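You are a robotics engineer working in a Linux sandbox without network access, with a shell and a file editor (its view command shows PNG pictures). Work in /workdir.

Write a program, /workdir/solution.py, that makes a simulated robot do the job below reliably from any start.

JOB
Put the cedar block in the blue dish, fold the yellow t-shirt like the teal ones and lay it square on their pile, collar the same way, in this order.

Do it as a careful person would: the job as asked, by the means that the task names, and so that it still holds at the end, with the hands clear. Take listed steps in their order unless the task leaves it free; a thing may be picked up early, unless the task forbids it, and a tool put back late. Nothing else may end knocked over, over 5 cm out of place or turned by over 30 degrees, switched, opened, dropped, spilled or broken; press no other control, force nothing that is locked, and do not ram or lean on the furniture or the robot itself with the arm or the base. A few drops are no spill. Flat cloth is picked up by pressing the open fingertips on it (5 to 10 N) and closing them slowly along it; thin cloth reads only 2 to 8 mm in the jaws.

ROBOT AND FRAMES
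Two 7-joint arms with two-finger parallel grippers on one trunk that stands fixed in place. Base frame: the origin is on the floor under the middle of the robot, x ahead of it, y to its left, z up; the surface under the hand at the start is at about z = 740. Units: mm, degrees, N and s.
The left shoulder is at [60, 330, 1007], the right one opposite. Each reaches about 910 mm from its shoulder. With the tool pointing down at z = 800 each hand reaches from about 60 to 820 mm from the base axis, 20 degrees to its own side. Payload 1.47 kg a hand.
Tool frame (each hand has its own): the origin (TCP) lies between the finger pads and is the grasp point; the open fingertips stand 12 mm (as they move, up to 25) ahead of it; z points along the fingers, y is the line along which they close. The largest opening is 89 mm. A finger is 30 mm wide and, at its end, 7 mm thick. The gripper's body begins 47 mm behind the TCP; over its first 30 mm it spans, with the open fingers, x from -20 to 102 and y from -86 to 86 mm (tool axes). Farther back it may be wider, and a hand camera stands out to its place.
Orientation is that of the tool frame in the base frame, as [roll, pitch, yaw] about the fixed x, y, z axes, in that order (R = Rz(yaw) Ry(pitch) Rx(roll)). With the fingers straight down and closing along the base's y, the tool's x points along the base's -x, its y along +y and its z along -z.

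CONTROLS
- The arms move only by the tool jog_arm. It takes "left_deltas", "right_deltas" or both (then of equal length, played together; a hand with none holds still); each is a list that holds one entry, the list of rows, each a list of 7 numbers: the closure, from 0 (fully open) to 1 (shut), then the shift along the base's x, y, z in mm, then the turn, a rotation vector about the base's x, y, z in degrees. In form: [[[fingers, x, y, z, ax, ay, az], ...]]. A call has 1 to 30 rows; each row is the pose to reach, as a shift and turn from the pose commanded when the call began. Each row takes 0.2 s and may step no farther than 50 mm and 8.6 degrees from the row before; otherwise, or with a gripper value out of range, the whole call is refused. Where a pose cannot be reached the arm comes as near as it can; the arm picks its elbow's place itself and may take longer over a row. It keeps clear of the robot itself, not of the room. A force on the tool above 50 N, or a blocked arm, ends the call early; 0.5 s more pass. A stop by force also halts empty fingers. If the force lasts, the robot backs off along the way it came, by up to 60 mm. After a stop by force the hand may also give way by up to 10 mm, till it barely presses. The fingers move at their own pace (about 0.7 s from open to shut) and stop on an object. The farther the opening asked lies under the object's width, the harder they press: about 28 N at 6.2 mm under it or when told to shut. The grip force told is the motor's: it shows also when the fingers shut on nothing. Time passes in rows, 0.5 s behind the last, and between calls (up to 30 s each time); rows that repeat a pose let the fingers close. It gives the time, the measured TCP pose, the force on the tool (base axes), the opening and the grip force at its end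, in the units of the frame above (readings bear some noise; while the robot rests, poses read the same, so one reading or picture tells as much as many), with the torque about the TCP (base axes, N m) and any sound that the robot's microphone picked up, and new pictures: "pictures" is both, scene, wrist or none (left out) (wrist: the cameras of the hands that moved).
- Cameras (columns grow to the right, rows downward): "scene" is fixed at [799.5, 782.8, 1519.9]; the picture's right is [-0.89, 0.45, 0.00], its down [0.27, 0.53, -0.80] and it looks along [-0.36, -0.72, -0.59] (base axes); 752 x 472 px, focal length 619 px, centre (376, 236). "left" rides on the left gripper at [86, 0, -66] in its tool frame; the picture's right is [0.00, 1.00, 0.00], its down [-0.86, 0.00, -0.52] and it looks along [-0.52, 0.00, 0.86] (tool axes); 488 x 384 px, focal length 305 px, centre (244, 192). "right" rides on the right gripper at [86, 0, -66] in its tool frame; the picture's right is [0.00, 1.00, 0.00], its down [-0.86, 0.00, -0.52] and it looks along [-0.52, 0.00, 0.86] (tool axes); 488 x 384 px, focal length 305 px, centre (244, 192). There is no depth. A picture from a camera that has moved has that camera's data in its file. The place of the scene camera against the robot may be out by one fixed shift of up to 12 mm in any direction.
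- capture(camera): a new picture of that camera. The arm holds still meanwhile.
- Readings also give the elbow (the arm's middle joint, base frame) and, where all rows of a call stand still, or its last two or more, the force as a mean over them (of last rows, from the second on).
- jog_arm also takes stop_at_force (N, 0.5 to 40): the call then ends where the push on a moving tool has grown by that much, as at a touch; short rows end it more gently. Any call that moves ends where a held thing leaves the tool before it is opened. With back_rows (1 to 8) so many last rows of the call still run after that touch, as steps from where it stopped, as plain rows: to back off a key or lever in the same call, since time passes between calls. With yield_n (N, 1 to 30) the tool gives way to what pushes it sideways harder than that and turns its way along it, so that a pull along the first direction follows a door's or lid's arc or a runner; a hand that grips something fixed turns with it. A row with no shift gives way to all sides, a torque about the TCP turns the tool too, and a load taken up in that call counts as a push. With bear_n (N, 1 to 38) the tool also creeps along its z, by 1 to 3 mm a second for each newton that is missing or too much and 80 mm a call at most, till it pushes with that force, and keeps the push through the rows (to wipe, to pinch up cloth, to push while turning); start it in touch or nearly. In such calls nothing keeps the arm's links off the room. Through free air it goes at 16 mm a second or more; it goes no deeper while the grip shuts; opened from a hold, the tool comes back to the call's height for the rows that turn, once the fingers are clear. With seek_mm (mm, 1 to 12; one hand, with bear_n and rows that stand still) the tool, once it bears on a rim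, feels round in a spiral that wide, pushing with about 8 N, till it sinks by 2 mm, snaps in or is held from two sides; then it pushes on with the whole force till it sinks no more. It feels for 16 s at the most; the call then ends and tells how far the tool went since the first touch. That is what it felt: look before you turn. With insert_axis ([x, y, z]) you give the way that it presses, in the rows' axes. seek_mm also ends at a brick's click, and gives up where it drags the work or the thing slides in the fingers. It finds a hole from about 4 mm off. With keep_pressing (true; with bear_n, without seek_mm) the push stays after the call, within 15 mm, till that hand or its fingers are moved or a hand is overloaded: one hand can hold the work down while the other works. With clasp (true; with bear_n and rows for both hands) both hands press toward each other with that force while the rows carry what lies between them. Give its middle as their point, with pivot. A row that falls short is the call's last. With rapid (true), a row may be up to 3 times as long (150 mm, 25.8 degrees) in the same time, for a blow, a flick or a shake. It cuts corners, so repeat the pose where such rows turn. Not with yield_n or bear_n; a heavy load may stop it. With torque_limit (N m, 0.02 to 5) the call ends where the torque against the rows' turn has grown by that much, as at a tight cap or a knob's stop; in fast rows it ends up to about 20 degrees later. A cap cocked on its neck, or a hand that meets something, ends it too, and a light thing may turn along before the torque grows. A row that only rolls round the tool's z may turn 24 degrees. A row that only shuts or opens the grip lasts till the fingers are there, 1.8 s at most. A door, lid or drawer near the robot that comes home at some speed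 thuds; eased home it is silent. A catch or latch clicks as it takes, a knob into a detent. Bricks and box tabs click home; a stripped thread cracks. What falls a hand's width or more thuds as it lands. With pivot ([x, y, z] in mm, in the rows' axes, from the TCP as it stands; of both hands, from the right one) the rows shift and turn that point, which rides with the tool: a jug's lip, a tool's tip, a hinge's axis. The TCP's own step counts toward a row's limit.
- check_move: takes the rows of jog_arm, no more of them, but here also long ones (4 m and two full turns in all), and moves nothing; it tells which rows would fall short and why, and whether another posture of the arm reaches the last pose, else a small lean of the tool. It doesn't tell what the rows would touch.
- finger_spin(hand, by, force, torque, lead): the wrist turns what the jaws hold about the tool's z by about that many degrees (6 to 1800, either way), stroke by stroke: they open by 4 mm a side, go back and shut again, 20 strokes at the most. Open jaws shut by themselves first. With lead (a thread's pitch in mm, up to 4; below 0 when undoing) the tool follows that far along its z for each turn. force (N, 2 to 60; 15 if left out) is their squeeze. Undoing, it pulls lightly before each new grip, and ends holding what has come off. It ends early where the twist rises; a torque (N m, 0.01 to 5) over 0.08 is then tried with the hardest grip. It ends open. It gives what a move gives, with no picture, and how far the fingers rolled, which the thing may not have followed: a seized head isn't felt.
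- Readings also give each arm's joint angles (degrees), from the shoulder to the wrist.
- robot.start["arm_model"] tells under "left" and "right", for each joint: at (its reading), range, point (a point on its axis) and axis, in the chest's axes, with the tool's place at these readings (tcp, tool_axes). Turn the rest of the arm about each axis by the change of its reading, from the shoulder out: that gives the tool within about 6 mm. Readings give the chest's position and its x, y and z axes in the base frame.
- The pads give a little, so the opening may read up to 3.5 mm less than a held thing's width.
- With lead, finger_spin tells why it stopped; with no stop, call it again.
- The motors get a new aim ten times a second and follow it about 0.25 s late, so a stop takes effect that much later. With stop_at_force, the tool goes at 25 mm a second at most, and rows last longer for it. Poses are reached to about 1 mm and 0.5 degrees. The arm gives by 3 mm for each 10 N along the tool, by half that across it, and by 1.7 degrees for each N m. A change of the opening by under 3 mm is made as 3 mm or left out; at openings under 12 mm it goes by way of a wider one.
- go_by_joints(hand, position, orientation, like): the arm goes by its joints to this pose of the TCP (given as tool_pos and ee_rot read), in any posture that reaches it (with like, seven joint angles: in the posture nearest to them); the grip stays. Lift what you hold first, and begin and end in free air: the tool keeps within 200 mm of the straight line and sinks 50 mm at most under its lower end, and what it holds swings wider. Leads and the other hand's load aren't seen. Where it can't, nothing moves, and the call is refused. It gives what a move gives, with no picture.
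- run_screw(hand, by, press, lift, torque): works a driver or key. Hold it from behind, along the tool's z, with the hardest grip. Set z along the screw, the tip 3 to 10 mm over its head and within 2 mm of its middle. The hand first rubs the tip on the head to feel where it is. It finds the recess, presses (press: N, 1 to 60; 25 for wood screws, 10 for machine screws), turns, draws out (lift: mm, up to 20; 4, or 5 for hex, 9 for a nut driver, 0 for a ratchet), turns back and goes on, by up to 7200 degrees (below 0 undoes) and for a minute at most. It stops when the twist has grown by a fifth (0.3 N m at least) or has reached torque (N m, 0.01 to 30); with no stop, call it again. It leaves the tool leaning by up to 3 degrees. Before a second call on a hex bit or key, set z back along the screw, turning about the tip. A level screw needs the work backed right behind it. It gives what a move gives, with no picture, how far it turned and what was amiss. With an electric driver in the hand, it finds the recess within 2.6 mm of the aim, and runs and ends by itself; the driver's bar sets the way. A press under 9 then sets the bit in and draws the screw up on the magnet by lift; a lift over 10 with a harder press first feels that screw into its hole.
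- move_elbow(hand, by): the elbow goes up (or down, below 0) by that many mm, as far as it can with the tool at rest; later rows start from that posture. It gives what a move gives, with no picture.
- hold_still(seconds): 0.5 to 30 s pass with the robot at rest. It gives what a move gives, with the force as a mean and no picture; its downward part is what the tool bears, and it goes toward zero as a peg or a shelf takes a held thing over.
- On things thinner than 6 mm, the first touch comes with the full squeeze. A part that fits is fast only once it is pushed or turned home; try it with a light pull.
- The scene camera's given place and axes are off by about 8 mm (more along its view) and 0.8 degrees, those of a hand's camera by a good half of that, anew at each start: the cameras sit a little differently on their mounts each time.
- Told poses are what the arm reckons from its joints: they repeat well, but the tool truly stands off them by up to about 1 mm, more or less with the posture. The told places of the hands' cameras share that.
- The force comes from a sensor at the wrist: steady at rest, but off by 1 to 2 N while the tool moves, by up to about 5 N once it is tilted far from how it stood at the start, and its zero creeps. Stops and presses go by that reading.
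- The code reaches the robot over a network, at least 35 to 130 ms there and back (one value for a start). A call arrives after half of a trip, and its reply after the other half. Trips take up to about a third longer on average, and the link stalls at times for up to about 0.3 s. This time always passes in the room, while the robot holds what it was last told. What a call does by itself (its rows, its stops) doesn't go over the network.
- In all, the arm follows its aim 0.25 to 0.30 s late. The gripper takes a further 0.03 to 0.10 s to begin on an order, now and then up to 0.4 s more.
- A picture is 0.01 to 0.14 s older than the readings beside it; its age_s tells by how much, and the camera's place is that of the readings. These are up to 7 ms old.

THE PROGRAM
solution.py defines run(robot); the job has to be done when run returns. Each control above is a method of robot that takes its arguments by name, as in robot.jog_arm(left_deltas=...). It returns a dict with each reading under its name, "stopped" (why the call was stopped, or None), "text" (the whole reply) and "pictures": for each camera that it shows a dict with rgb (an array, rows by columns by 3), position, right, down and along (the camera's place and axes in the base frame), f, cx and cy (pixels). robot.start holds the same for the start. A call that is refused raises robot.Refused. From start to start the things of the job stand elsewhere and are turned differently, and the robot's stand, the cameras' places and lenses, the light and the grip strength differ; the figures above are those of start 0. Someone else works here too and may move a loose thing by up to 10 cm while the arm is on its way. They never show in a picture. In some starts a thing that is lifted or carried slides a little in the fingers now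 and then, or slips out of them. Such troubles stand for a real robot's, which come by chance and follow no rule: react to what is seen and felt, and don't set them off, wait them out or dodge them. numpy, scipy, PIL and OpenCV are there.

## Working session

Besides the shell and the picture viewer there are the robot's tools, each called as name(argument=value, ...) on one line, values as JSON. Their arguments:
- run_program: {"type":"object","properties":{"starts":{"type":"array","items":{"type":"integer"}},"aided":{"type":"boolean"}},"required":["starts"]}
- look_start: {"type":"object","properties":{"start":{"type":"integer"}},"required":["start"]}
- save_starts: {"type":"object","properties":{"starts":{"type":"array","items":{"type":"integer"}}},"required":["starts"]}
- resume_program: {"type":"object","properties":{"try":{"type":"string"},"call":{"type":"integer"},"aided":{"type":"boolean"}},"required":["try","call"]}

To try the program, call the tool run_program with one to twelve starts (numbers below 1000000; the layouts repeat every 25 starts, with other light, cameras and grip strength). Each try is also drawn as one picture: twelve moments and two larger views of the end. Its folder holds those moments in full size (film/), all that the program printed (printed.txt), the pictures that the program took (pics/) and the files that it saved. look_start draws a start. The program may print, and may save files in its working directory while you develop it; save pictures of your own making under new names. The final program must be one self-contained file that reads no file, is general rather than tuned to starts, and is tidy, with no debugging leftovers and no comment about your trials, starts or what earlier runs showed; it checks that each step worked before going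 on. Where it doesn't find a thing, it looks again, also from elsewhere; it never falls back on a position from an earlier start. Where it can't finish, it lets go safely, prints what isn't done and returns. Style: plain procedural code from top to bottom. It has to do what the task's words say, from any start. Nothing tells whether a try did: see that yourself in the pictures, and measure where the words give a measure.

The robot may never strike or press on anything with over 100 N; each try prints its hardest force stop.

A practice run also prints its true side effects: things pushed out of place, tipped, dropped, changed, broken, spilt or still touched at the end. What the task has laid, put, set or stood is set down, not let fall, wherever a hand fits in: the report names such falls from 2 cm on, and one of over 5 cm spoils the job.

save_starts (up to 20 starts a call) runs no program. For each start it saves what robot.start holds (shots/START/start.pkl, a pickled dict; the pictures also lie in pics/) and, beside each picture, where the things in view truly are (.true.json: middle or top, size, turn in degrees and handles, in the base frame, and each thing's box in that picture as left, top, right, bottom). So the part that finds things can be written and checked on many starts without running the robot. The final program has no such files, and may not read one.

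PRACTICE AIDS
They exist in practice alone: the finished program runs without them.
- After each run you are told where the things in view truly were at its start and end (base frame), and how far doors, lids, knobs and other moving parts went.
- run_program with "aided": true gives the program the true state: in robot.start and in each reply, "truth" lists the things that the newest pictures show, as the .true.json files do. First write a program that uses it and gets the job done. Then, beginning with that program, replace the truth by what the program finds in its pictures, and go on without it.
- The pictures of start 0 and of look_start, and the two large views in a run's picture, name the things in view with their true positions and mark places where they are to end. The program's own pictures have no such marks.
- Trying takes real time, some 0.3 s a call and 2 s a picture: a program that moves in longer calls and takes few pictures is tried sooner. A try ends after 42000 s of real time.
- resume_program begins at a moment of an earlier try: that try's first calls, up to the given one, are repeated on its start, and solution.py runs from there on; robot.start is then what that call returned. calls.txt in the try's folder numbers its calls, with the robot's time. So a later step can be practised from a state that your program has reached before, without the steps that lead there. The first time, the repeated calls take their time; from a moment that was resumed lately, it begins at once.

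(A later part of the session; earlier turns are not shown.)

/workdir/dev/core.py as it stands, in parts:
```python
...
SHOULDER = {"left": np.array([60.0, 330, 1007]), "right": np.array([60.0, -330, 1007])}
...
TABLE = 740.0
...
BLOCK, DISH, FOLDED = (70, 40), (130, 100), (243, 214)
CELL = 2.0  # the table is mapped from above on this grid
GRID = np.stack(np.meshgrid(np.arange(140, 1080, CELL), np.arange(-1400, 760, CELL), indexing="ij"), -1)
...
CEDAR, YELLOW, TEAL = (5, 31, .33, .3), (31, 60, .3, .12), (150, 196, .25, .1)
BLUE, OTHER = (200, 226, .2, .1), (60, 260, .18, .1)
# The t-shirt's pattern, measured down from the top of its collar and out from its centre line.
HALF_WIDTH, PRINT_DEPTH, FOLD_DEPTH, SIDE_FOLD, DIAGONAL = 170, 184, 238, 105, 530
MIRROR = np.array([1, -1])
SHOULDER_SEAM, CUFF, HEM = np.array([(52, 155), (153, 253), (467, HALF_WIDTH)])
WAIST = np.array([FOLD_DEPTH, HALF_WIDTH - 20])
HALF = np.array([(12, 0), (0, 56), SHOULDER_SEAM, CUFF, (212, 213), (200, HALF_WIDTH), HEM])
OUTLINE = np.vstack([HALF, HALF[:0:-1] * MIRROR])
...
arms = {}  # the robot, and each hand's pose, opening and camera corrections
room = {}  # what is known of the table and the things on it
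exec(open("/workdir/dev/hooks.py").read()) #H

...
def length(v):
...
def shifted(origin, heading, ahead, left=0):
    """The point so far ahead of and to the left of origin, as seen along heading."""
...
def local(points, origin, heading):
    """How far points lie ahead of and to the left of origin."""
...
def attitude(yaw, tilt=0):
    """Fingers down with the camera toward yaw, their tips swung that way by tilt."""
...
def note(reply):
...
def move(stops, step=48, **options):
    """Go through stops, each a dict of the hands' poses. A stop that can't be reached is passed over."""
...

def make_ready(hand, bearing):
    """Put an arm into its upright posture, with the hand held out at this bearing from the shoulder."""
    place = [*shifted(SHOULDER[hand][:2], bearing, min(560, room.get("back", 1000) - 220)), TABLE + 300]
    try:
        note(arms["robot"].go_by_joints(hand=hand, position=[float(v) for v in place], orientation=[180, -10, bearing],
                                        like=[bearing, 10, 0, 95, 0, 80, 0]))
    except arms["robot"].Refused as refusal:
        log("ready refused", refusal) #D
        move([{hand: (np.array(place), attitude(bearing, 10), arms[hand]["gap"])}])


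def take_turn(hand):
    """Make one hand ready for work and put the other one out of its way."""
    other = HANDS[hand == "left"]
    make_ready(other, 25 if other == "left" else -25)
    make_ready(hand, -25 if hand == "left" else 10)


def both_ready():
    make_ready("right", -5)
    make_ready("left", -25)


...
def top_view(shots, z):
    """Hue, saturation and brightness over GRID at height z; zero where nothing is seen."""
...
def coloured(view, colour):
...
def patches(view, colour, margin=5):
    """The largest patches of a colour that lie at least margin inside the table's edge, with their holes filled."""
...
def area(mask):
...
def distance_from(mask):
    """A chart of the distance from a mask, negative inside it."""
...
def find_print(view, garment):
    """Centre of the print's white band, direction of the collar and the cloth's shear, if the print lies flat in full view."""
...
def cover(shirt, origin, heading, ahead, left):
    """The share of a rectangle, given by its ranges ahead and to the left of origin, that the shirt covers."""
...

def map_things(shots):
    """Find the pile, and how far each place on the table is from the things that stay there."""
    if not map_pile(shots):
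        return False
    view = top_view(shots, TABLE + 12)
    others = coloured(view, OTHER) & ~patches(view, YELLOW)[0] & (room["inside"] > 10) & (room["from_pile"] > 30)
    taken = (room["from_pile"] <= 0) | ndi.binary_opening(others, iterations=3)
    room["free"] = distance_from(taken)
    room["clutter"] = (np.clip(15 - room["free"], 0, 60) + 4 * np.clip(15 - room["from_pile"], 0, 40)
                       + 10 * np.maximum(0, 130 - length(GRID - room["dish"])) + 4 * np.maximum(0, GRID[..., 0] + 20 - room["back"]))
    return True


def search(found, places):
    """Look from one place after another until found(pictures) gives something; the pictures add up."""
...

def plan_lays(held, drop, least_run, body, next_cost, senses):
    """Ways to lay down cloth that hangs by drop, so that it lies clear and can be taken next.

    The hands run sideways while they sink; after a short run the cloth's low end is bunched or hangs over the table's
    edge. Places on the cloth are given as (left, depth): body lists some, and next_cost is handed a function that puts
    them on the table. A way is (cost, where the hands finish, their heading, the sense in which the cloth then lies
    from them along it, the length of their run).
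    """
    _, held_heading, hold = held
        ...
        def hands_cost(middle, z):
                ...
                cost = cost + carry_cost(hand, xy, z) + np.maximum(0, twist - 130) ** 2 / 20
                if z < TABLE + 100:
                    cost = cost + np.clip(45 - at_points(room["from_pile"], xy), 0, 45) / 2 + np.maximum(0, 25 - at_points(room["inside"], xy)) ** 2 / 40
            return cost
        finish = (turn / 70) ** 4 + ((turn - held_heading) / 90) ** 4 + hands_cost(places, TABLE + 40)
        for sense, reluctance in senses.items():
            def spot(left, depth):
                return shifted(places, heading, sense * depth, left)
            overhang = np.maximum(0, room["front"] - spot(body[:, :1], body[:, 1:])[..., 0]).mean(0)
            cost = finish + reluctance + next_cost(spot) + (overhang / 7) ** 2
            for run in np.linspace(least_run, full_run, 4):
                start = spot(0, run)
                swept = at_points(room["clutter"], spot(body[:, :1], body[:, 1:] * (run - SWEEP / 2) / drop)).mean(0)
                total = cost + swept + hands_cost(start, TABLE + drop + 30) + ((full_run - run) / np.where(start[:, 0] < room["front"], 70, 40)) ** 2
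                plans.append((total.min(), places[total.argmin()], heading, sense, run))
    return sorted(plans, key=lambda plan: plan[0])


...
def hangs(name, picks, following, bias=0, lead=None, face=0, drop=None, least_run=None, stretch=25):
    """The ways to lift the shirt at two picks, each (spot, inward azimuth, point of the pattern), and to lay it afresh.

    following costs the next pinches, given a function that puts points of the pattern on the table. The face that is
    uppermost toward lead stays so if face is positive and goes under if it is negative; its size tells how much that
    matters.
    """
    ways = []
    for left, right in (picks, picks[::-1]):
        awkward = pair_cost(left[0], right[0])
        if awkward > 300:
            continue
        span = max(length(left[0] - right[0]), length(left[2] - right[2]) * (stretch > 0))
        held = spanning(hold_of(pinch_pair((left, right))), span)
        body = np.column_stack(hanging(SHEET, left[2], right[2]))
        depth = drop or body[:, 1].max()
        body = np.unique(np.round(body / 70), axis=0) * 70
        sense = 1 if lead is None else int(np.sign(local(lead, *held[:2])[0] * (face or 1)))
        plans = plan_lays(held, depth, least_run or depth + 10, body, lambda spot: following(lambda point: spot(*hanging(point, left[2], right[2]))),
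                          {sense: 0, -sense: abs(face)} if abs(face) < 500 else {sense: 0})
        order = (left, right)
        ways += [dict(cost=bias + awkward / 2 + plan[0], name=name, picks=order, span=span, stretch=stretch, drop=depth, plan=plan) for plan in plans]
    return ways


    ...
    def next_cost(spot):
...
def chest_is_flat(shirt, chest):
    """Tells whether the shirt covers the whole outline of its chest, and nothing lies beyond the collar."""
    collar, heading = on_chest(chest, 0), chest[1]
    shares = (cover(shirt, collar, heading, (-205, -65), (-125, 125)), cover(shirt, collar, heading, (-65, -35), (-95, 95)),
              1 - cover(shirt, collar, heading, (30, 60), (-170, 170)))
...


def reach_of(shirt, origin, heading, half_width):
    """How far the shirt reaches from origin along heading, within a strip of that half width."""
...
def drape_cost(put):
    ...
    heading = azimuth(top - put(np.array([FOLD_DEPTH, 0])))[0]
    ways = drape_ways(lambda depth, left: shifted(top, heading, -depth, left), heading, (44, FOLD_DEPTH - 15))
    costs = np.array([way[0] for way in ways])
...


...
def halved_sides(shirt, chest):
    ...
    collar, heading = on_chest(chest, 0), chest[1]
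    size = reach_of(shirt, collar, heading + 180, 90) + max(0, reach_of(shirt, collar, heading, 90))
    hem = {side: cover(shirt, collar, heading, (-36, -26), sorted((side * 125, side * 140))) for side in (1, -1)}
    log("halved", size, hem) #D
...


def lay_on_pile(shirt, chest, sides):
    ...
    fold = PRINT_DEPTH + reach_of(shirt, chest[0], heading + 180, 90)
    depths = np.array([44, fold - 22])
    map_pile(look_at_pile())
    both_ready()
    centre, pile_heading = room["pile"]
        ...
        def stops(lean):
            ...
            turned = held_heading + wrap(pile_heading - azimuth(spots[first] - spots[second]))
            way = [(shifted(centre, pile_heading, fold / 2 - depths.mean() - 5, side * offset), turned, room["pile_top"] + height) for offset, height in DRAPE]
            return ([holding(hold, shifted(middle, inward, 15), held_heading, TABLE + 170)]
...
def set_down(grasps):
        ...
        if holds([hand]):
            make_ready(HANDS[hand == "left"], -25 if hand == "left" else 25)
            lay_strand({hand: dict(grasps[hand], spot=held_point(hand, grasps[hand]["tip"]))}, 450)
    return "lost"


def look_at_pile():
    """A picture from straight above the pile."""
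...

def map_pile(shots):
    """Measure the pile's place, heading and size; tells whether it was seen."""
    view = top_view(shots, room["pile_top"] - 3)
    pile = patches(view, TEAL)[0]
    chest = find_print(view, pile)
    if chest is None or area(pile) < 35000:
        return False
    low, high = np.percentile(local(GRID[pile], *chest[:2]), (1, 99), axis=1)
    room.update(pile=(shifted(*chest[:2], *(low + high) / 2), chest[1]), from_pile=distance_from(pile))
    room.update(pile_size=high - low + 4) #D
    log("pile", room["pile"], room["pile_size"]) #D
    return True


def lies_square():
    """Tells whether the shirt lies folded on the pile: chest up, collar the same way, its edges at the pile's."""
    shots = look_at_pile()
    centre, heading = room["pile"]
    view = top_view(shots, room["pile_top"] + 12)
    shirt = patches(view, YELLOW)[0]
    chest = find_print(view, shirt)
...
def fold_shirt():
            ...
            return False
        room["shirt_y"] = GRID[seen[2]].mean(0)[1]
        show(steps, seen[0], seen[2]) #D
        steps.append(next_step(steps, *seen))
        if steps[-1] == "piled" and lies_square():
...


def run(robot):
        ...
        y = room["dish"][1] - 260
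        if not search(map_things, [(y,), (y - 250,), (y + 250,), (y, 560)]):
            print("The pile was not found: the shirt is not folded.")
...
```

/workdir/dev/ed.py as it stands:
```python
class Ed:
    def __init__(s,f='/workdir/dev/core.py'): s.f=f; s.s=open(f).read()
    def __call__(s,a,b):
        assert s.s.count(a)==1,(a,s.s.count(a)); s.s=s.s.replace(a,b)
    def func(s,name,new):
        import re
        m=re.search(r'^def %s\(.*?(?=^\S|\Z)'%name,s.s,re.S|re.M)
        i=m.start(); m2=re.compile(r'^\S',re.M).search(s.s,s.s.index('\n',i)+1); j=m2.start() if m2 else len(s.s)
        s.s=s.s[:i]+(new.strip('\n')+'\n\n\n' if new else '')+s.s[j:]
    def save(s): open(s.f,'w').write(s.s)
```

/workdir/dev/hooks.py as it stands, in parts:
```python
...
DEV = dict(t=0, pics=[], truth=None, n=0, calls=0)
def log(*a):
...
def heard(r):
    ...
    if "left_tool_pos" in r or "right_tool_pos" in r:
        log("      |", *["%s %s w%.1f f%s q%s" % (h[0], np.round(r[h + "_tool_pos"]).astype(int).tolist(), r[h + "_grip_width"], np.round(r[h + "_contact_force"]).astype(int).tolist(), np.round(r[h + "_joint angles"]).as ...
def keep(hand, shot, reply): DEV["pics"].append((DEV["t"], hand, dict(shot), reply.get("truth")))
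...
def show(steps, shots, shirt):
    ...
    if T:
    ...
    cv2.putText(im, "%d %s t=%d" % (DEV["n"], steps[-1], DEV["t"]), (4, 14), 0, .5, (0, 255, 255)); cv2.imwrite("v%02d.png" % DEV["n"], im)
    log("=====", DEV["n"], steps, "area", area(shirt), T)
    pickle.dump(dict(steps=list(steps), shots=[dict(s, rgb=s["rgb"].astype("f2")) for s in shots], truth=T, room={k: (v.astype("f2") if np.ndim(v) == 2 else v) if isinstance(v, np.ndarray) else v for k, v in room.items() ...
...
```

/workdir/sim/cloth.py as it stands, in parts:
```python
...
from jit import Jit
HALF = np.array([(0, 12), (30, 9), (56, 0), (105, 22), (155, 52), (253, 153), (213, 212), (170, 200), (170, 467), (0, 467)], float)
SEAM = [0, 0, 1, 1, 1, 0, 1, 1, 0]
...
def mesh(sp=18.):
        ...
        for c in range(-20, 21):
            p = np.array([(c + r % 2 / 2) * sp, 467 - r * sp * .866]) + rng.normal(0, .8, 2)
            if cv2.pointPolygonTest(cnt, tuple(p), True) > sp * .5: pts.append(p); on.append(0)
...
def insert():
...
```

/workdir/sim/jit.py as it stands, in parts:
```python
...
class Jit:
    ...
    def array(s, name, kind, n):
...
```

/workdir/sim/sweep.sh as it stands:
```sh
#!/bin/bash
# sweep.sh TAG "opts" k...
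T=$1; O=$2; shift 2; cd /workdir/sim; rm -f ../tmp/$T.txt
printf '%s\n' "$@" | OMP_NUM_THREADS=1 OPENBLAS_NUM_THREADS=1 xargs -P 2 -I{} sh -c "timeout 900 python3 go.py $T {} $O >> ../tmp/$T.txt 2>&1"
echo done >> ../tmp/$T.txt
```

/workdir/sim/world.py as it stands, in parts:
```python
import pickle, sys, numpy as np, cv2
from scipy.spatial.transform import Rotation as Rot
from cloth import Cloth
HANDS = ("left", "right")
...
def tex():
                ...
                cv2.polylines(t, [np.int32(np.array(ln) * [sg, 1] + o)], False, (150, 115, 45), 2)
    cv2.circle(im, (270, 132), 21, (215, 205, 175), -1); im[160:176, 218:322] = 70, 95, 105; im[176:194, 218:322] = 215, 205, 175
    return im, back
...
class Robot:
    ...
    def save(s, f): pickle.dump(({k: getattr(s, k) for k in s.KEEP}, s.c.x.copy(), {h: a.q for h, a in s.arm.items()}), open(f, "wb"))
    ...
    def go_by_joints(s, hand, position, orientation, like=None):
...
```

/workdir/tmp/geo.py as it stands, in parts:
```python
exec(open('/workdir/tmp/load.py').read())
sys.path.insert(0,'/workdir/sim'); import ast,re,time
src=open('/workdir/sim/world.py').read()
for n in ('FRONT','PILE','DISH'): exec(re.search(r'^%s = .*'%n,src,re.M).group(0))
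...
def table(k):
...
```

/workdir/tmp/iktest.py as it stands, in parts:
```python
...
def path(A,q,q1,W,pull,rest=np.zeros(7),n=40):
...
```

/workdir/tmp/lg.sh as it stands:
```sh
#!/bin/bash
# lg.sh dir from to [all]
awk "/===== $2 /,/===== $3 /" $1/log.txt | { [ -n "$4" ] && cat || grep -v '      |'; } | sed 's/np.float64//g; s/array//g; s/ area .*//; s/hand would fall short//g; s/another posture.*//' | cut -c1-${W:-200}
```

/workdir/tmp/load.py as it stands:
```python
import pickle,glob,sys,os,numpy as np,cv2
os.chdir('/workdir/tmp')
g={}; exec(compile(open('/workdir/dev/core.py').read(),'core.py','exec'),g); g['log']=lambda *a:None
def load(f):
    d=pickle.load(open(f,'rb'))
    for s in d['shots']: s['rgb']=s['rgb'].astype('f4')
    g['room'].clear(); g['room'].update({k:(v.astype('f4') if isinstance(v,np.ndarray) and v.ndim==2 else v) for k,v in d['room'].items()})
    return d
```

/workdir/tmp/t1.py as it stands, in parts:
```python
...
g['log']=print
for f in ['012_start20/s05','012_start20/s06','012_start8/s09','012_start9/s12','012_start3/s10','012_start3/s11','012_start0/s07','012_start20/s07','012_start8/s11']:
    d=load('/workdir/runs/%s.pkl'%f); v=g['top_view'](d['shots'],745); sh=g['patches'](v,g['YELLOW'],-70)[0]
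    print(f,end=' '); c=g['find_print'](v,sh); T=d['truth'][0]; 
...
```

```bash
cd /workdir; python3 tmp/grid.py tmp/a.png 0.52 10 'v[01]*.png' tmp/F/20_0 tmp/F/0_0 tmp/F/9_0 tmp/F/17_0 tmp/F/23_0 tmp/F/11_0; W=170 tmp/lg.sh tmp/F/20_0 4 8
```

```text
123.9 ===== 4 ['heap', 'strand', 'strand', 'diagonal']
123.9 fit 0.67 [448. 155.] [ 108. -176.] 80
130.5 pinch {'right': (([345., -61.]), 58, (0.))}
135.7 plan 0.17 [ 660. -520.] -60 -1 645.0
149.8 ===== 5 ['heap', 'strand', 'strand', 'diagonal', 'strand']
149.8 strand (([ 668., -580.]), (-61.58160202519961), np.float32(0.80510443)) (([ 490., -120.]), (78.46782900931919), np.float32(0.67362726)) 493.24
156.4 check 3 every row is in reach
156.4 diagonal cost 53 drop 320 [([448., 155.]), ([  71., -140.])] ((1.9815502589923604), ([ 360., -260.]), 0, 1, (390.0))
156.4 check 10 every row is in reach
156.4 pinch {'left': (([ 486., -142.]), -68, (0.)), 'right': (([ 658., -561.]), -66, (0.))}
162.7 plan 1.98 [ 360. -260.] 0 1 390.0
167.7 taut 453 497 524 True
176.7 ===== 6 ['heap', 'strand', 'strand', 'diagonal', 'strand', 'diagonal']
176.7 fit 0.82 [ 71. 140.] [ 448. -155.] 80
176.7 pick [ 52 155] [350.   4.] [350. -12.]
176.7 pick [  52 -155] [ 524. -188.] [ 522. -188.]
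176.7 pick [ 467 -170] [ 350. -524.] [ 384. -474.]
183.3 check 3 every row is in reach
183.3 shoulders cost 13 drop 396 [([ 71., 140.]), ([  71., -140.])] ((12.686488717640245), ([ 480., -460.]), 70, 1, (437.4012628201999))
183.3 check 10 every row is in reach
183.3 pinch {'left': (([353., -36.]), -46, (0.)), 'right': (([ 499., -194.]), -48, (0.))}
188.3 plan 12.69 [ 480. -460.] 70 1 437.4
193.0 taut 215 242 305 True
203.0 ===== 7 ['heap', 'strand', 'strand', 'diagonal', 'strand', 'diagonal', 'shoulders']
203.0 fit 0.64 [36.  0.] [284. 147.] 120
209.6 pinch {'right': (([ 776., -251.]), 21, (6.))}
214.1 plan 0.17 [ 660. -520.] -60 -1 645.0
229.5 ===== 8 ['heap', 'strand', 'strand', 'diagonal', 'strand', 'diagonal', 'shoulders', 'strand']
```

View /workdir/tmp/a.png

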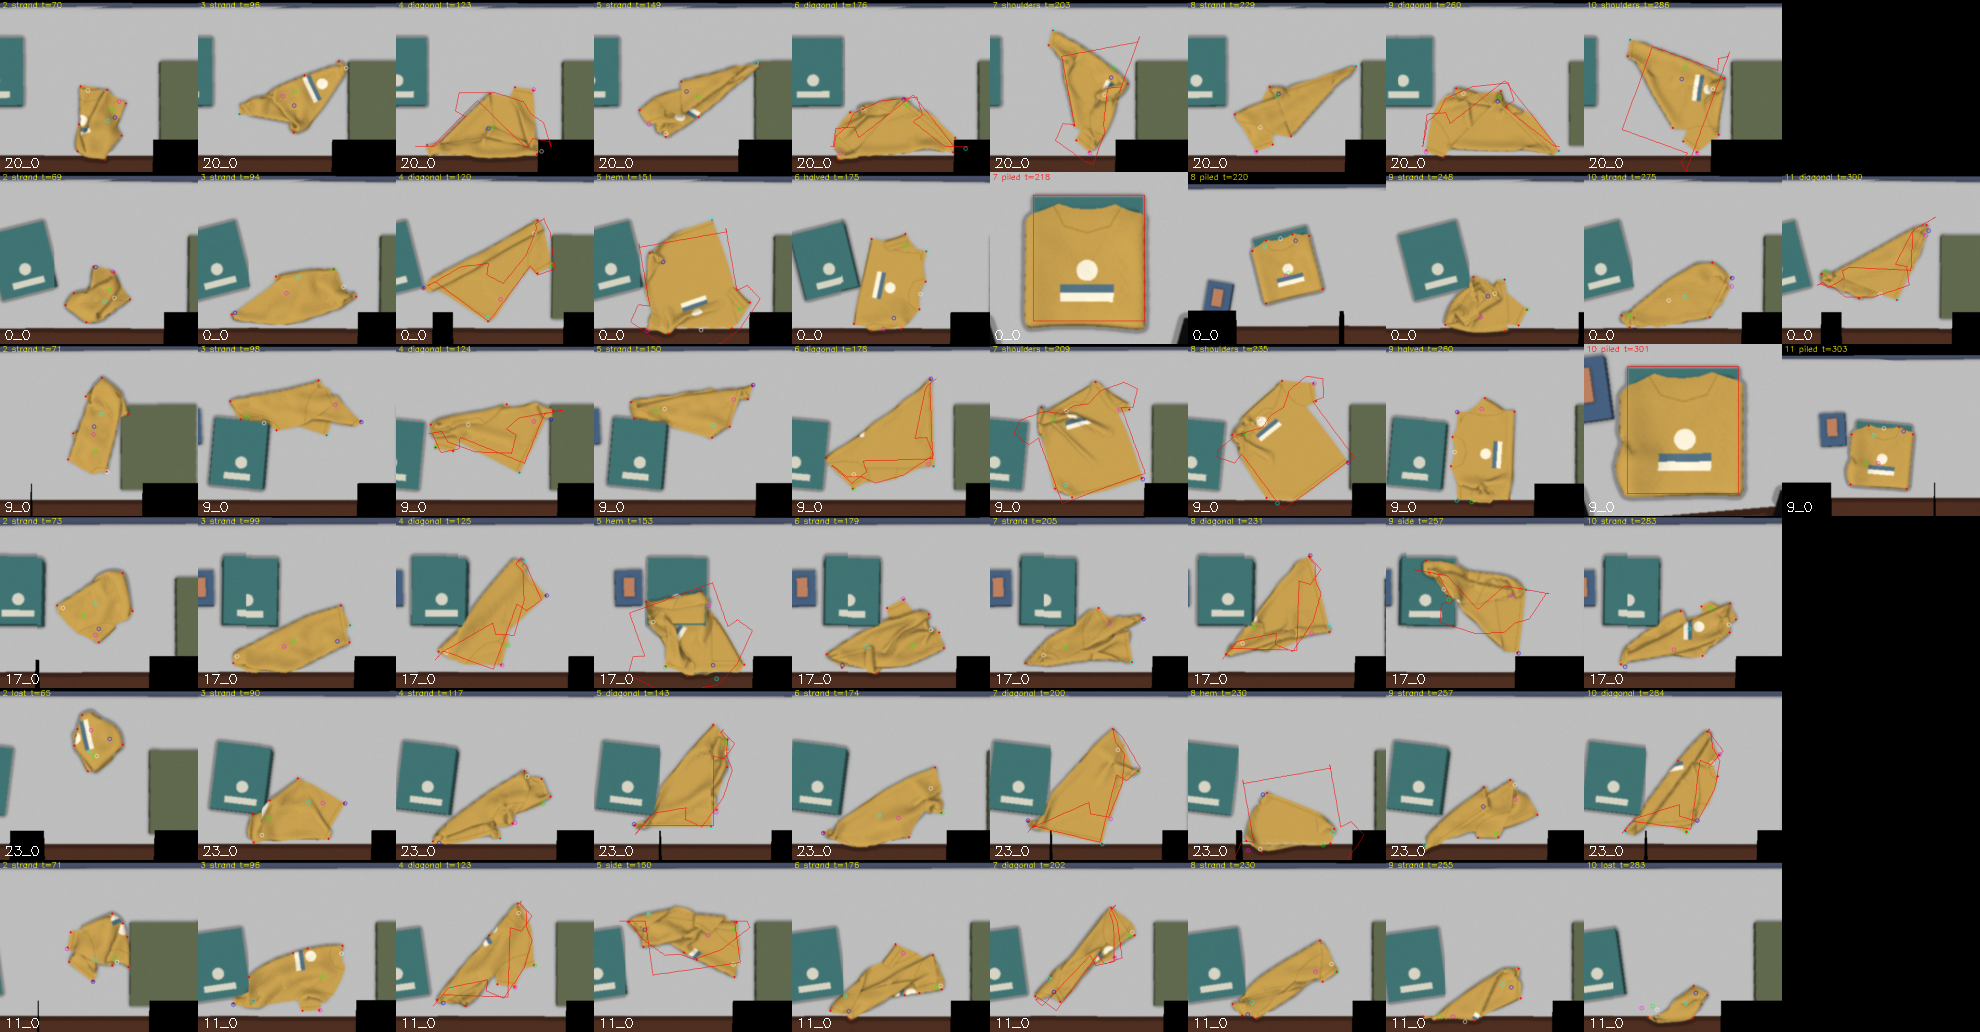

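```bash
cd /workdir; W=260 tmp/lg.sh tmp/F/0_0 6 8 all | cut -c1-260; grep "===== [67]" tmp/F/0_0/log.txt | cut -c1-400;  W=260 tmp/lg.sh runs/012_start20 7 9 all; grep "===== [78]" runs/012_start20/log.txt | cut -c1-600
```

```text
175.4 ===== 6 ['heap', 'strand', 'strand', 'diagonal', 'hem', 'halved']
175.4 print [ 528. -193.] -101.4 sun 51 -2 band [ 17. 101.] 1692 1260
175.4 chest [1. 1. 1.]
175.4 halved 244.14 {1: (1.0), -1: (0.0)}
178.7       | l [448, 153, 1297] w88.7 f[0, 0, 0] q[-22, -32, 33, 98, 10, 76, 13] r [568, -566, 1040] w88.7 f[0, 0, 0] q[-25, 8, 0, 98, 0, 64, 0] 
182.0       | l [568, 93, 1040] w88.7 f[0, 0, 0] q[1, 9, 26, 98, -4, 64, 3] r [568, -567, 1040] w88.7 f[0, 0, 0] q[-25, 8, 0, 98, 0, 64, 0] 
184.0       | l [546, -9, 1129] w88.7 f[0, 0, 0] q[18, 10, 30, 88, -34, 70, 69] r [568, -567, 1040] w88.7 f[0, 0, 0] q[-25, 8, 0, 98, 0, 64, 0] 
184.0 print [532. -13.] 14.4 sun 51 1 band [ 24. 118.] 2884 1592
184.0 pile (([613.45500179,   7.533387  ]), (14.401300905877406)) [242.77056968 214.52590802]
187.3       | l [546, -9, 1129] w88.7 f[0, 0, 0] q[18, 10, 30, 88, -34, 70, 69] r [618, -379, 1040] w88.7 f[0, 0, 0] q[-5, 8, 0, 98, 0, 64, 0] 
190.6       | l [568, 93, 1040] w88.7 f[0, 0, 0] q[1, 9, 26, 98, -4, 64, 3] r [618, -379, 1040] w88.7 f[0, 0, 0] q[-5, 8, 0, 98, 0, 64, 0] 
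190.6 drape way 14 1 ['right', 'left']
190.6 check 15 hands would fall short: row 9 meet -19
190.6 check 15 hands would fall short: row 11 meet -12
190.6 check 15 every row is in reach
190.6 pinch {'right': (([ 599., -351.]), -97, (0.)), 'left': (([ 639., -177.]), -86, 24)}
194.2       | l [639, -178, 771] w39.9 f[0, 0, 0] q[22, 72, 34, 50, -16, 48, -47] r [599, -350, 768] w39.9 f[0, 0, 0] q[3, 30, -5, 112, 4, 38, 92] 
196.5       | l [633, -180, 770] w8.0 f[0, -1, 6] q[21, 70, 34, 53, -17, 46, -46] r [601, -351, 766] w8.0 f[0, 1, 7] q[3, 30, -5, 112, 4, 39, 92] 
203.1       | l [504, 16, 1176] w8.0 f[1, 0, -1] q[1, -5, 37, 96, -10, 64, 75] r [670, 46, 1170] w8.0 f[-1, 0, 0] q[16, 36, 19, 47, 10, 71, 4] 
207.6       | l [489, 76, 822] w8.0 f[1, 0, 0] q[0, 12, 27, 137, -64, 14, 121] r [661, 110, 819] w8.0 f[-1, 0, 0] q[25, 64, 15, 47, 6, 62, 7] 
209.4       | l [474, 79, 888] w44.8 f[0, 0, 0] q[-6, -3, 38, 143, -27, 16, 91] r [663, 98, 887] w44.8 f[0, 0, 0] q[23, 58, 15, 48, 6, 67, 8] 
212.7       | l [474, 79, 888] w44.8 f[0, 0, 0] q[-6, -3, 38, 143, -27, 16, 91] r [568, -566, 1040] w44.8 f[0, 0, 0] q[-25, 8, 0, 98, 0, 64, 0] 
216.0       | l [568, 93, 1040] w44.8 f[0, 0, 0] q[1, 9, 26, 98, -4, 64, 3] r [568, -567, 1040] w44.8 f[0, 0, 0] q[-25, 8, 0, 98, 0, 64, 0] 
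218.0       | l [546, -10, 1129] w88.7 f[0, 0, 0] q[18, 10, 30, 88, -34, 71, 69] r [568, -567, 1040] w44.8 f[0, 0, 0] q[-25, 8, 0, 98, 0, 64, 0] 
218.0 print [540.  -7.] 14.4 sun 51 0 band [ 17. 101.] 1668 1236
218.0 on pile off [-23.  16.  10.   0.] out [4. 1. 6. 1.] 1.0 [-75.   4.   0.]
218.0 ===== 7 packet
220.4       | l [448, 8, 1297] w88.7 f[0, 0, 0] q[18, -5, 31, 78, -23, 83, 47] r [448, -402, 1297] w88.7 f[0, 0, 0] q[-18, -32, 2, 104, 10, 74, -16] 
220.4 ===== 8 ['heap', 'strand', 'strand', 'diagonal', 'hem', 'halved', 'piled']
175.4 ===== 6 ['heap', 'strand', 'strand', 'diagonal', 'hem', 'halved'] area 77248.0 [{'own_corners': [[400.0, -257.0, 742.0], [661.0, -383.0, 742.0], [681.0, -306.0, 747.0], [358.0, -218.0, 703.0]], 'neck': [492.0, -359.0, 742.0]}]
218.0 ===== 7 packet area [{'own_corners': [[698.0, -23.0, 783.0], [676.0, 95.0, 783.0], [572.0, 4.0, 785.0], [563.0, 13.0, 783.0]], 'neck': [706.0, 34.0, 783.0]}]
221.6 ===== 7 ['heap', 'strand', 'strand', 'diagonal', 'side', 'flat', 'halved']
221.6 print [ 445. -310.] 18.7 sun 46 -1 band [ 43. 116.] 3844 1364
221.6 chest [1. 1. 1.]
221.6 halved 238.51 [1. 1.]
224.0       | l [394, 139, 1297] w88.8 f[0, 0, 0] q[-38, -49, 35, 101, 29, 85, 1] r [390, -529, 1248] w88.8 f[0, 0, 0] q[-42, -31, -1, 109, 21, 79, -43] 
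225.8       | l [552, 74, 1130] w88.8 f[0, 0, 0] q[-61, -38, 72, 106, 33, 58, 6] r [391, -528, 1249] w88.8 f[0, 0, 0] q[-42, -31, 0, 109, 21, 79, -43] 
225.8 print [544.  77.] -0.5 sun 54 1 band [ 29. 120.] 3192 1808
225.8 pile (([626.82966682,  72.1813927 ]), (-0.46877076656812733)) [221.18240779 199.11769209]
228.3       | l [394, 132, 1297] w88.8 f[0, 0, 0] q[-38, -49, 36, 100, 28, 85, 2] r [394, -278, 1298] w88.8 f[1, 0, 0] q[-41, -48, 21, 108, 28, 85, -16] 
228.3 drape way 6 1 ['left', 'right']
228.3 check 12 every row is in reach
228.3 pinch {'left': (([ 544., -167.]), 19, (0.)), 'right': (([ 381., -222.]), 19, 24)}
232.2       | l [544, -167, 769] w40.0 f[-1, 0, 3] q[-108, -75, 119, 55, 60, 76, 44] r [382, -222, 771] w40.0 f[0, 1, 2] q[-61, -12, 89, 160, 41, 16, -30] 
239.7       | l [545, -168, 770] w7.1 f[0, 0, 6] q[-108, -75, 119, 55, 60, 76, 44] r [383, -222, 770] w4.4 f[1, 0, 6] q[-63, -12, 90, 160, 41, 15, -29] 
245.4       | l [697, 105, 1171] w6.4 f[-2, -1, 0] q[-142, -33, 143, 49, 23, 81, 11] r [526, 103, 1178] w3.9 f[2, 0, 0] q[-92, -46, 93, 56, 40, 89, 25] 
250.4       | l [707, 160, 822] w6.4 f[-2, 0, 0] q[-148, -52, 151, 69, 25, 64, 3] r [527, 162, 824] w3.9 f[2, -1, 1] q[-82, -69, 111, 86, 55, 50, 26] 
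252.8       | l [707, 162, 891] w45.3 f[0, -1, -1] q[-160, -45, 171, 65, 7, 70, 12] r [512, 163, 891] w45.3 f[0, 0, 0] q[-78, -63, 105, 87, 51, 56, 26] 
257.6       | l [707, 162, 891] w45.3 f[0, -1, 0] q[-160, -45, 171, 65, 7, 70, 12] r [391, -527, 1249] w88.3 f[0, 0, 0] q[-45, -31, 1, 109, 22, 80, -44] 
259.8       | l [557, 73, 1129] w88.8 f[0, 0, 0] q[-107, 5, 142, 105, -25, 55, 44] r [391, -527, 1249] w88.3 f[0, 0, 0] q[-45, -31, 1, 109, 22, 80, -44] 
259.8 print [563.  63.] -1.6 sun 53 5 band [ 29. 117.] 2892 1500
259.8 on pile off [  7.  -1.  -6. -19.] out [8. 1. 4. 1.] 1.0 [-64.  -9.  -1.]
259.8 ===== 8 packet
262.8       | l [394, 72, 1297] w88.8 f[0, -1, 0] q[-94, 23, 158, 92, -39, 91, 58] r [394, -339, 1297] w88.3 f[0, 0, 0] q[-43, -46, 16, 109, 27, 84, -24] 
266.0       | l [393, 71, 1297] w88.8 f[0, -1, 0] q[-17, -34, 40, 95, 8, 80, 24] r [394, -339, 1297] w88.3 f[0, 0, 0] q[-43, -46, 16, 109, 27, 84, -24] 
266.0 ===== 9 ['heap', 'strand', 'strand', 'diagonal', 'side', 'flat', 'halved', 'piled']
221.6 ===== 7 ['heap', 'strand', 'strand', 'diagonal', 'side', 'flat', 'halved'] area 81612.0 [{'name': 'yellow t-shirt', 'centre': [502.0, -292.0, 748.0], 'corners': [[347.0, -171.0, 753.0], [451.0, -474.0, 764.0], [647.0, -424.0, 757.0], [555.0, -97.0, 742.0]], 'top_z': 775.0, 'own_corners': [[558.0, -106.0, 744.0], [644.0, -423.0, 744.0], [561.0, -348.0, 753.0], [431.0, -103.0, 741.0]], 'lies_open': 0.46, 'neck': [623.0, -263.0, 746.0]}]
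259.8 ===== 8 packet area [{'name': 'yellow t-shirt', 'centre': [627.0, 80.0, 797.0], 'corners': [[520.0, 169.0, 799.0], [519.0, 6.0, 818.0], [748.0, -9.0, 794.0], [743.0, 173.0, 796.0]], 'top_z': 836.0, 'own_corners': [[741.0, 129.0, 783.0], [729.0, 93.0, 783.0], [649.0, 63.0, 782.0], [640.0, 49.0, 803.0]], 'lies_open': 0.25, 'neck': [748.0, 65.0, 790.0]}]
```

```bash
cd /workdir; grep -h -B1 -A1 "!!" tmp/F/{17,23,11}_0/log.txt | cut -c1-170 | head -20; cat > tmp/t2.py <<'E'
exec(open('/workdir/tmp/load.py').read())
globals().update({k:v for k,v in g.items() if not k.startswith('__')})
ims=[]
for f in ['012_start20/s05','012_start20/s06','012_start3/s10','012_start20/s07']:
    d=load('/workdir/runs/%s.pkl'%f); v=top_view(d['shots'],745); sh=patches(v,YELLOW,-70)[0]; c=find_print(v,sh)
    P=shifted(c[0],c[1],*np.meshgrid(np.arange(184+40,184-500,-1.),np.arange(270,-270,-1.),indexing='ij')); ij=((P-GRID[0,0])/CELL).astype('f4')
    im=np.clip(cv2.remap(cv2.cvtColor(v,cv2.COLOR_HSV2BGR),ij[...,1],ij[...,0],cv2.INTER_CUBIC)*190,0,255).astype('u1').copy()
    cv2.polylines(im,[np.int32(OUTLINE[:,::-1]+[270,40])],True,(0,0,255),1); ims.append(im)
cv2.imwrite('/workdir/tmp/a.png',np.hstack(ims))
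E
python3 tmp/t2.py
```

```text
111.6 plan 4.79 [ 660. -260.] 50 -1 390.0
111.6 !! hands close: -10
115.4       | l [248, -408, 1118] w8.0 f[1, 0, -1] q[54, 45, 37, 46, -12, 62, 33] r [567, -701, 1120] w8.0 f[-1, 0, -1] q[-38, 33, -10, 49, 25, 95, -3] 
--
269.7 plan 4.68 [ 660. -260.] 50 -1 390.0
269.7 !! hands close: -11
273.5       | l [252, -410, 1117] w12.0 f[0, 0, -1] q[54, 45, 38, 47, -12, 61, 32] r [564, -698, 1121] w8.0 f[0, 0, -1] q[-37, 33, -12, 48, 26, 96, -4] 
--
188.8 plan 3.17 [ 640. -240.] 50 -1 390.0
188.8 !! hands close: -8
192.6       | l [236, -395, 1118] w16.0 f[1, -1, -1] q[54, 44, 38, 48, -12, 65, 37] r [541, -676, 1121] w12.0 f[-1, 1, -1] q[-36, 28, -12, 56, 24, 98, -2] 
```

View /workdir/tmp/a.png

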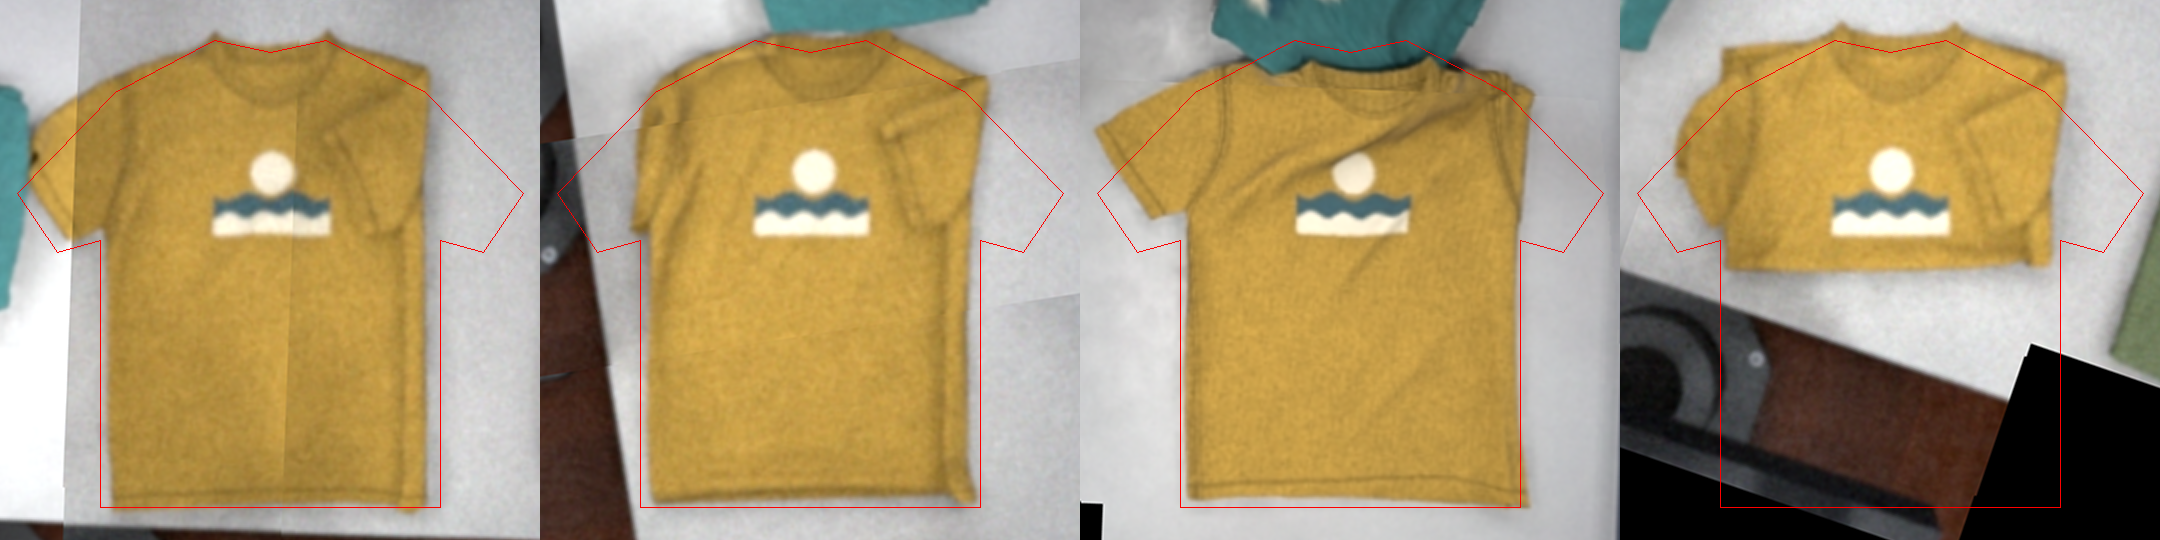

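```bash
cd /workdir; cat > tmp/e3.py <<'E'
import sys; sys.path.insert(0,'/workdir/dev')
from ed import Ed
e=Ed()
e("170, 184, 238, 105, 530","167, 196, 240, 105, 530")
e("np.array([(52, 155), (153, 253), (467, HALF_WIDTH)])","np.array([(46, 150), (138, 248), (472, HALF_WIDTH)])")
e("np.array([(12, 0), (0, 56), SHOULDER_SEAM, CUFF, (212, 213), (200, HALF_WIDTH), HEM])","np.array([(8, 0), (0, 56), SHOULDER_SEAM, CUFF, (202, 208), (190, HALF_WIDTH), HEM])")
e.func("make_ready",'''def rise():
    """Lift both hands well clear of the table."""
    if min(arms[h]["at"][2] for h in HANDS) < TABLE + 200:
        move([{h: (np.array([*at[:2], max(at[2], TABLE + 220)]), rot, gap) for h, (at, rot, gap) in zip(HANDS, map(pose, HANDS))}])


def make_ready(hand, bearing):
    """Put an arm into its upright posture, with the hand held out at this bearing from the shoulder."""
    place = np.array([*shifted(SHOULDER[hand][:2], bearing, 560), TABLE + 300])
    try:
        note(arms["robot"].go_by_joints(hand=hand, position=place.tolist(), orientation=[180, -10, bearing], like=[bearing, 10, 0, 95, 0, 80, 0]))
    except arms["robot"].Refused as refusal:
        log("ready refused", refusal) #D
        move([{hand: (place, attitude(bearing, 10), arms[hand]["gap"])}])


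def make_room_for(hand):
    rise()
    make_ready(HANDS[hand == "left"], -25 if hand == "left" else 25)
''')
e.func("take_turn",'''def take_turn(hand):
    make_room_for(hand)
    make_ready(hand, -25 if hand == "left" else 10)
''')
e('''    make_ready("right", -5)
''','''    rise()
    make_ready("right", -5)
''')
e('''            make_ready(HANDS[hand == "left"], -25 if hand == "left" else 25)
            lay_strand''','''            make_room_for(hand)
            lay_strand''')
e('''    take_turn(hand)
    return list(photos''','''    make_room_for(hand)
    return list(photos''')
e('''    map_pile(look_at_pile())
''','')
e.func("map_pile","")
e.func("map_things",'''def map_pile(shots):
    """Find the pile by the print on top of it, and how much it and the other things are in the way; tells whether it was seen."""
    view = top_view(shots, room["pile_top"])
    chest = find_print(view, patches(view, TEAL)[0])
    if chest is None:
        return False
    room["pile"] = shifted(*chest[:2], 84), chest[1]
    ahead, left = local(GRID, *room["pile"])
    room["from_pile"] = distance_from((abs(ahead) < FOLDED[0] / 2) & (abs(left) < FOLDED[1] / 2))
    if "from_others" not in room:
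        view = top_view(shots, TABLE + 12)
        others = coloured(view, OTHER) & ~patches(view, YELLOW)[0] & (room["inside"] > 10) & (room["from_pile"] > 30)
        room["from_others"] = distance_from(ndi.binary_opening(others, iterations=3))
    room["free"] = np.minimum(room["from_pile"], room["from_others"])
    room["clutter"] = (np.clip(15 - room["free"], 0, 60) + 4 * np.clip(15 - room["from_pile"], 0, 40)
                       + 10 * np.maximum(0, 130 - length(GRID - room["dish"])) + 4 * np.maximum(0, GRID[..., 0] + 20 - room["back"]))
    room.update(pile_size=np.array(FOLDED)) #D
    log("pile", room["pile"]) #D
    return True
''')
e("search(map_things,","search(map_pile,")
e('''        room["shirt_y"] = GRID[seen[2]].mean(0)[1]
''','''        room["shirt_y"] = GRID[seen[2]].mean(0)[1]
        map_pile(seen[0])
''')
e("def plan_lays(held, drop, least_run, body, next_cost, senses):","def plan_lays(held, drop, least_run, body, next_cost, senses, may_overhang=False):")
e('''            overhang = np.maximum(0, room["front"] - spot(body[:, :1], body[:, 1:])[..., 0]).mean(0)
            cost = finish + reluctance + next_cost(spot) + (overhang / 7) ** 2
''','''            overhang = np.maximum(0, room["front"] + 20 - spot(body[:, :1], body[:, 1:])[..., 0]).mean(0)
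            cost = finish + reluctance + next_cost(spot) + ((overhang / 6) ** 2 if may_overhang else 6 * overhang)
''')
e('''                total = cost + swept + hands_cost(start, TABLE + drop + 30) + ((full_run - run) / np.where(start[:, 0] < room["front"], 70, 40)) ** 2
''','''                beyond = np.maximum(0, room["front"] + 60 - start[:, 0])
                total = (cost + swept + hands_cost(start, TABLE + drop + 30) + ((full_run - run) / np.where(beyond > 60, 70, 40)) ** 2
                         + beyond / (30 if len(hold) > 1 else 2))
''')
e('''                          {sense: 0, -sense: abs(face)} if abs(face) < 500 else {sense: 0})''','''                          {sense: 0, -sense: abs(face)} if abs(face) < 500 else {sense: 0}, name in ("shoulders", "hem"))''')
e("(-205, -65), (-125, 125)), cover(shirt, collar, heading, (-65, -35), (-95, 95))","(-215, -70), (-125, 125)), cover(shirt, collar, heading, (-70, -40), (-95, 95))")
e("(-36, -26), sorted((side * 125, side * 140))","(-42, -34), sorted((side * 140, side * 155))")
e("heading, (44, FOLD_DEPTH - 15))","heading, (56, FOLD_DEPTH - 20))")
e("depths = np.array([44, fold - 22])","depths = np.array([56, fold - 20])")
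e("fold / 2 - depths.mean() - 5,","fold / 2 + 3 - depths.mean(),")
e('''    size = reach_of(shirt, collar, heading + 180, 90) + max(0, reach_of(shirt, collar, heading, 90))
''','''    size = sum(reach_of(shirt, chest[0], heading + turn, 90) for turn in (0, 180))
''')
e.save()
s=open('/workdir/sim/cloth.py').read()
s=s.replace("[(0, 12), (30, 9), (56, 0), (105, 22), (155, 52), (253, 153), (213, 212), (170, 200), (170, 467), (0, 467)]","[(0, 8), (30, 7), (56, 0), (105, 22), (150, 46), (248, 138), (208, 202), (167, 190), (167, 472), (0, 472)]").replace("467 - r * sp","472 - r * sp")
open('/workdir/sim/cloth.py','w').write(s)
s=open('/workdir/sim/world.py').read()
s=s.replace("cv2.circle(im, (270, 132), 21, (215, 205, 175), -1); im[160:176, 218:322] = 70, 95, 105; im[176:194, 218:322] = 215, 205, 175","cv2.circle(im, (270, 144), 22, (215, 205, 175), -1); im[168:186, 213:327] = 70, 95, 105; im[186:206, 213:327] = 215, 205, 175")
open('/workdir/sim/world.py','w').write(s)
s=open('/workdir/dev/hooks.py').read()
s=s.replace("import pickle\n","import pickle, time\nT0 = time.time()\n").replace('''log("=====", DEV["n"], steps, "area", area(shirt), T)''','''log("=====", DEV["n"], steps, "area", area(shirt), T, "wall", round(time.time() - T0))''')
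s=s.replace('''r.get("stopped") or "")''','''r.get("stopped") or "", "W%d" % (time.time() - T0))''')
open('/workdir/dev/hooks.py','w').write(s)
E
python3 tmp/e3.py; timeout 575 sim/sweep.sh F "MOST_STEPS=10" 20:1 0:1 9:1 17:1 23:1 11:1; cut -c1-400 tmp/F.txt | grep -v "^[0-9]*:1 \|The shirt"; python3 tmp/sum.py F | grep _1
```

```text
/workdir/sim/world.py:28: RuntimeWarning: divide by zero encountered in scalar divide
  w = np.clip(room / .3, .02, 1); J = J * w; e *= min(1, 80 / np.linalg.norm(e))
done
0_1   10  s s D s D S s D S | [] []
9_1   10  s s s D S s D S S | [] []
11_1  9  s s s D s D T F | ['off [-18.  14.  -0.   4.] out [4. 3. 3. 9.] 1.0 [-82.   7.  -1.]'] []
17_1  10  s s s D T F F s D | [] []
20_1  10  s s s D T F P s s | ['off [-24.  15.   0.   5.] out [4. 6. 2. 2.] 1.0 [-85.  -2.  -1.]'] []
23_1  10  s s D s D H s D S | [] []
```

```bash
cd /workdir; python3 tmp/grid.py tmp/a.png 0.52 10 'v[01]*.png' tmp/F/20_1 tmp/F/0_1 tmp/F/9_1 tmp/F/17_1 tmp/F/23_1 tmp/F/11_1; W=170 tmp/lg.sh tmp/F/20_1 7 9;  grep "===== [78]" tmp/F/20_1/log.txt | cut -c1-400
```

```text
197.7 ===== 7 ['heap', 'strand', 'strand', 'strand', 'diagonal', 'shoulders', 'halved']
197.7 print [590. -99.] -105.7 sun 50 -1 band [ 20. 110.] 2100 1380
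197.7 chest [1. 1. 1.]
197.7 halved 229.84 {1: (1.0), -1: (0.4311111111111111)}
204.3 drape way 20 1 ['right', 'left']
204.3 check 15 hands would fall short: row 11 meet -16
204.3 check 15 every row is in reach
204.3 pinch {'right': (([ 651., -262.]), -93, (0.)), 'left': (([ 696., -108.]), -85, (30.))}
228.8 print [541.  72.] -1.1 sun 49 -2 band [ 19. 110.] 2040 1384
228.8 on pile off [-24.  15.   0.   5.] out [4. 6. 2. 2.] 1.0 [-85.  -2.  -1.]
228.8 ===== 8 packet
231.4 ===== 9 ['heap', 'strand', 'strand', 'strand', 'diagonal', 'shoulders', 'halved', 'piled']
197.7 ===== 7 ['heap', 'strand', 'strand', 'strand', 'diagonal', 'shoulders', 'halved'] area 80372.0 [{'own_corners': [[399.0, -223.0, 745.0], [709.0, -326.0, 742.0], [747.0, -194.0, 758.0], [414.0, -125.0, 742.0]], 'neck': [541.0, -281.0, 745.0]}] wall 96
228.8 ===== 8 packet area [{'own_corners': [[704.0, 6.0, 783.0], [712.0, 118.0, 783.0], [583.0, 166.0, 786.0], [580.0, 76.0, 783.0]], 'neck': [727.0, 70.0, 786.0]}]
```

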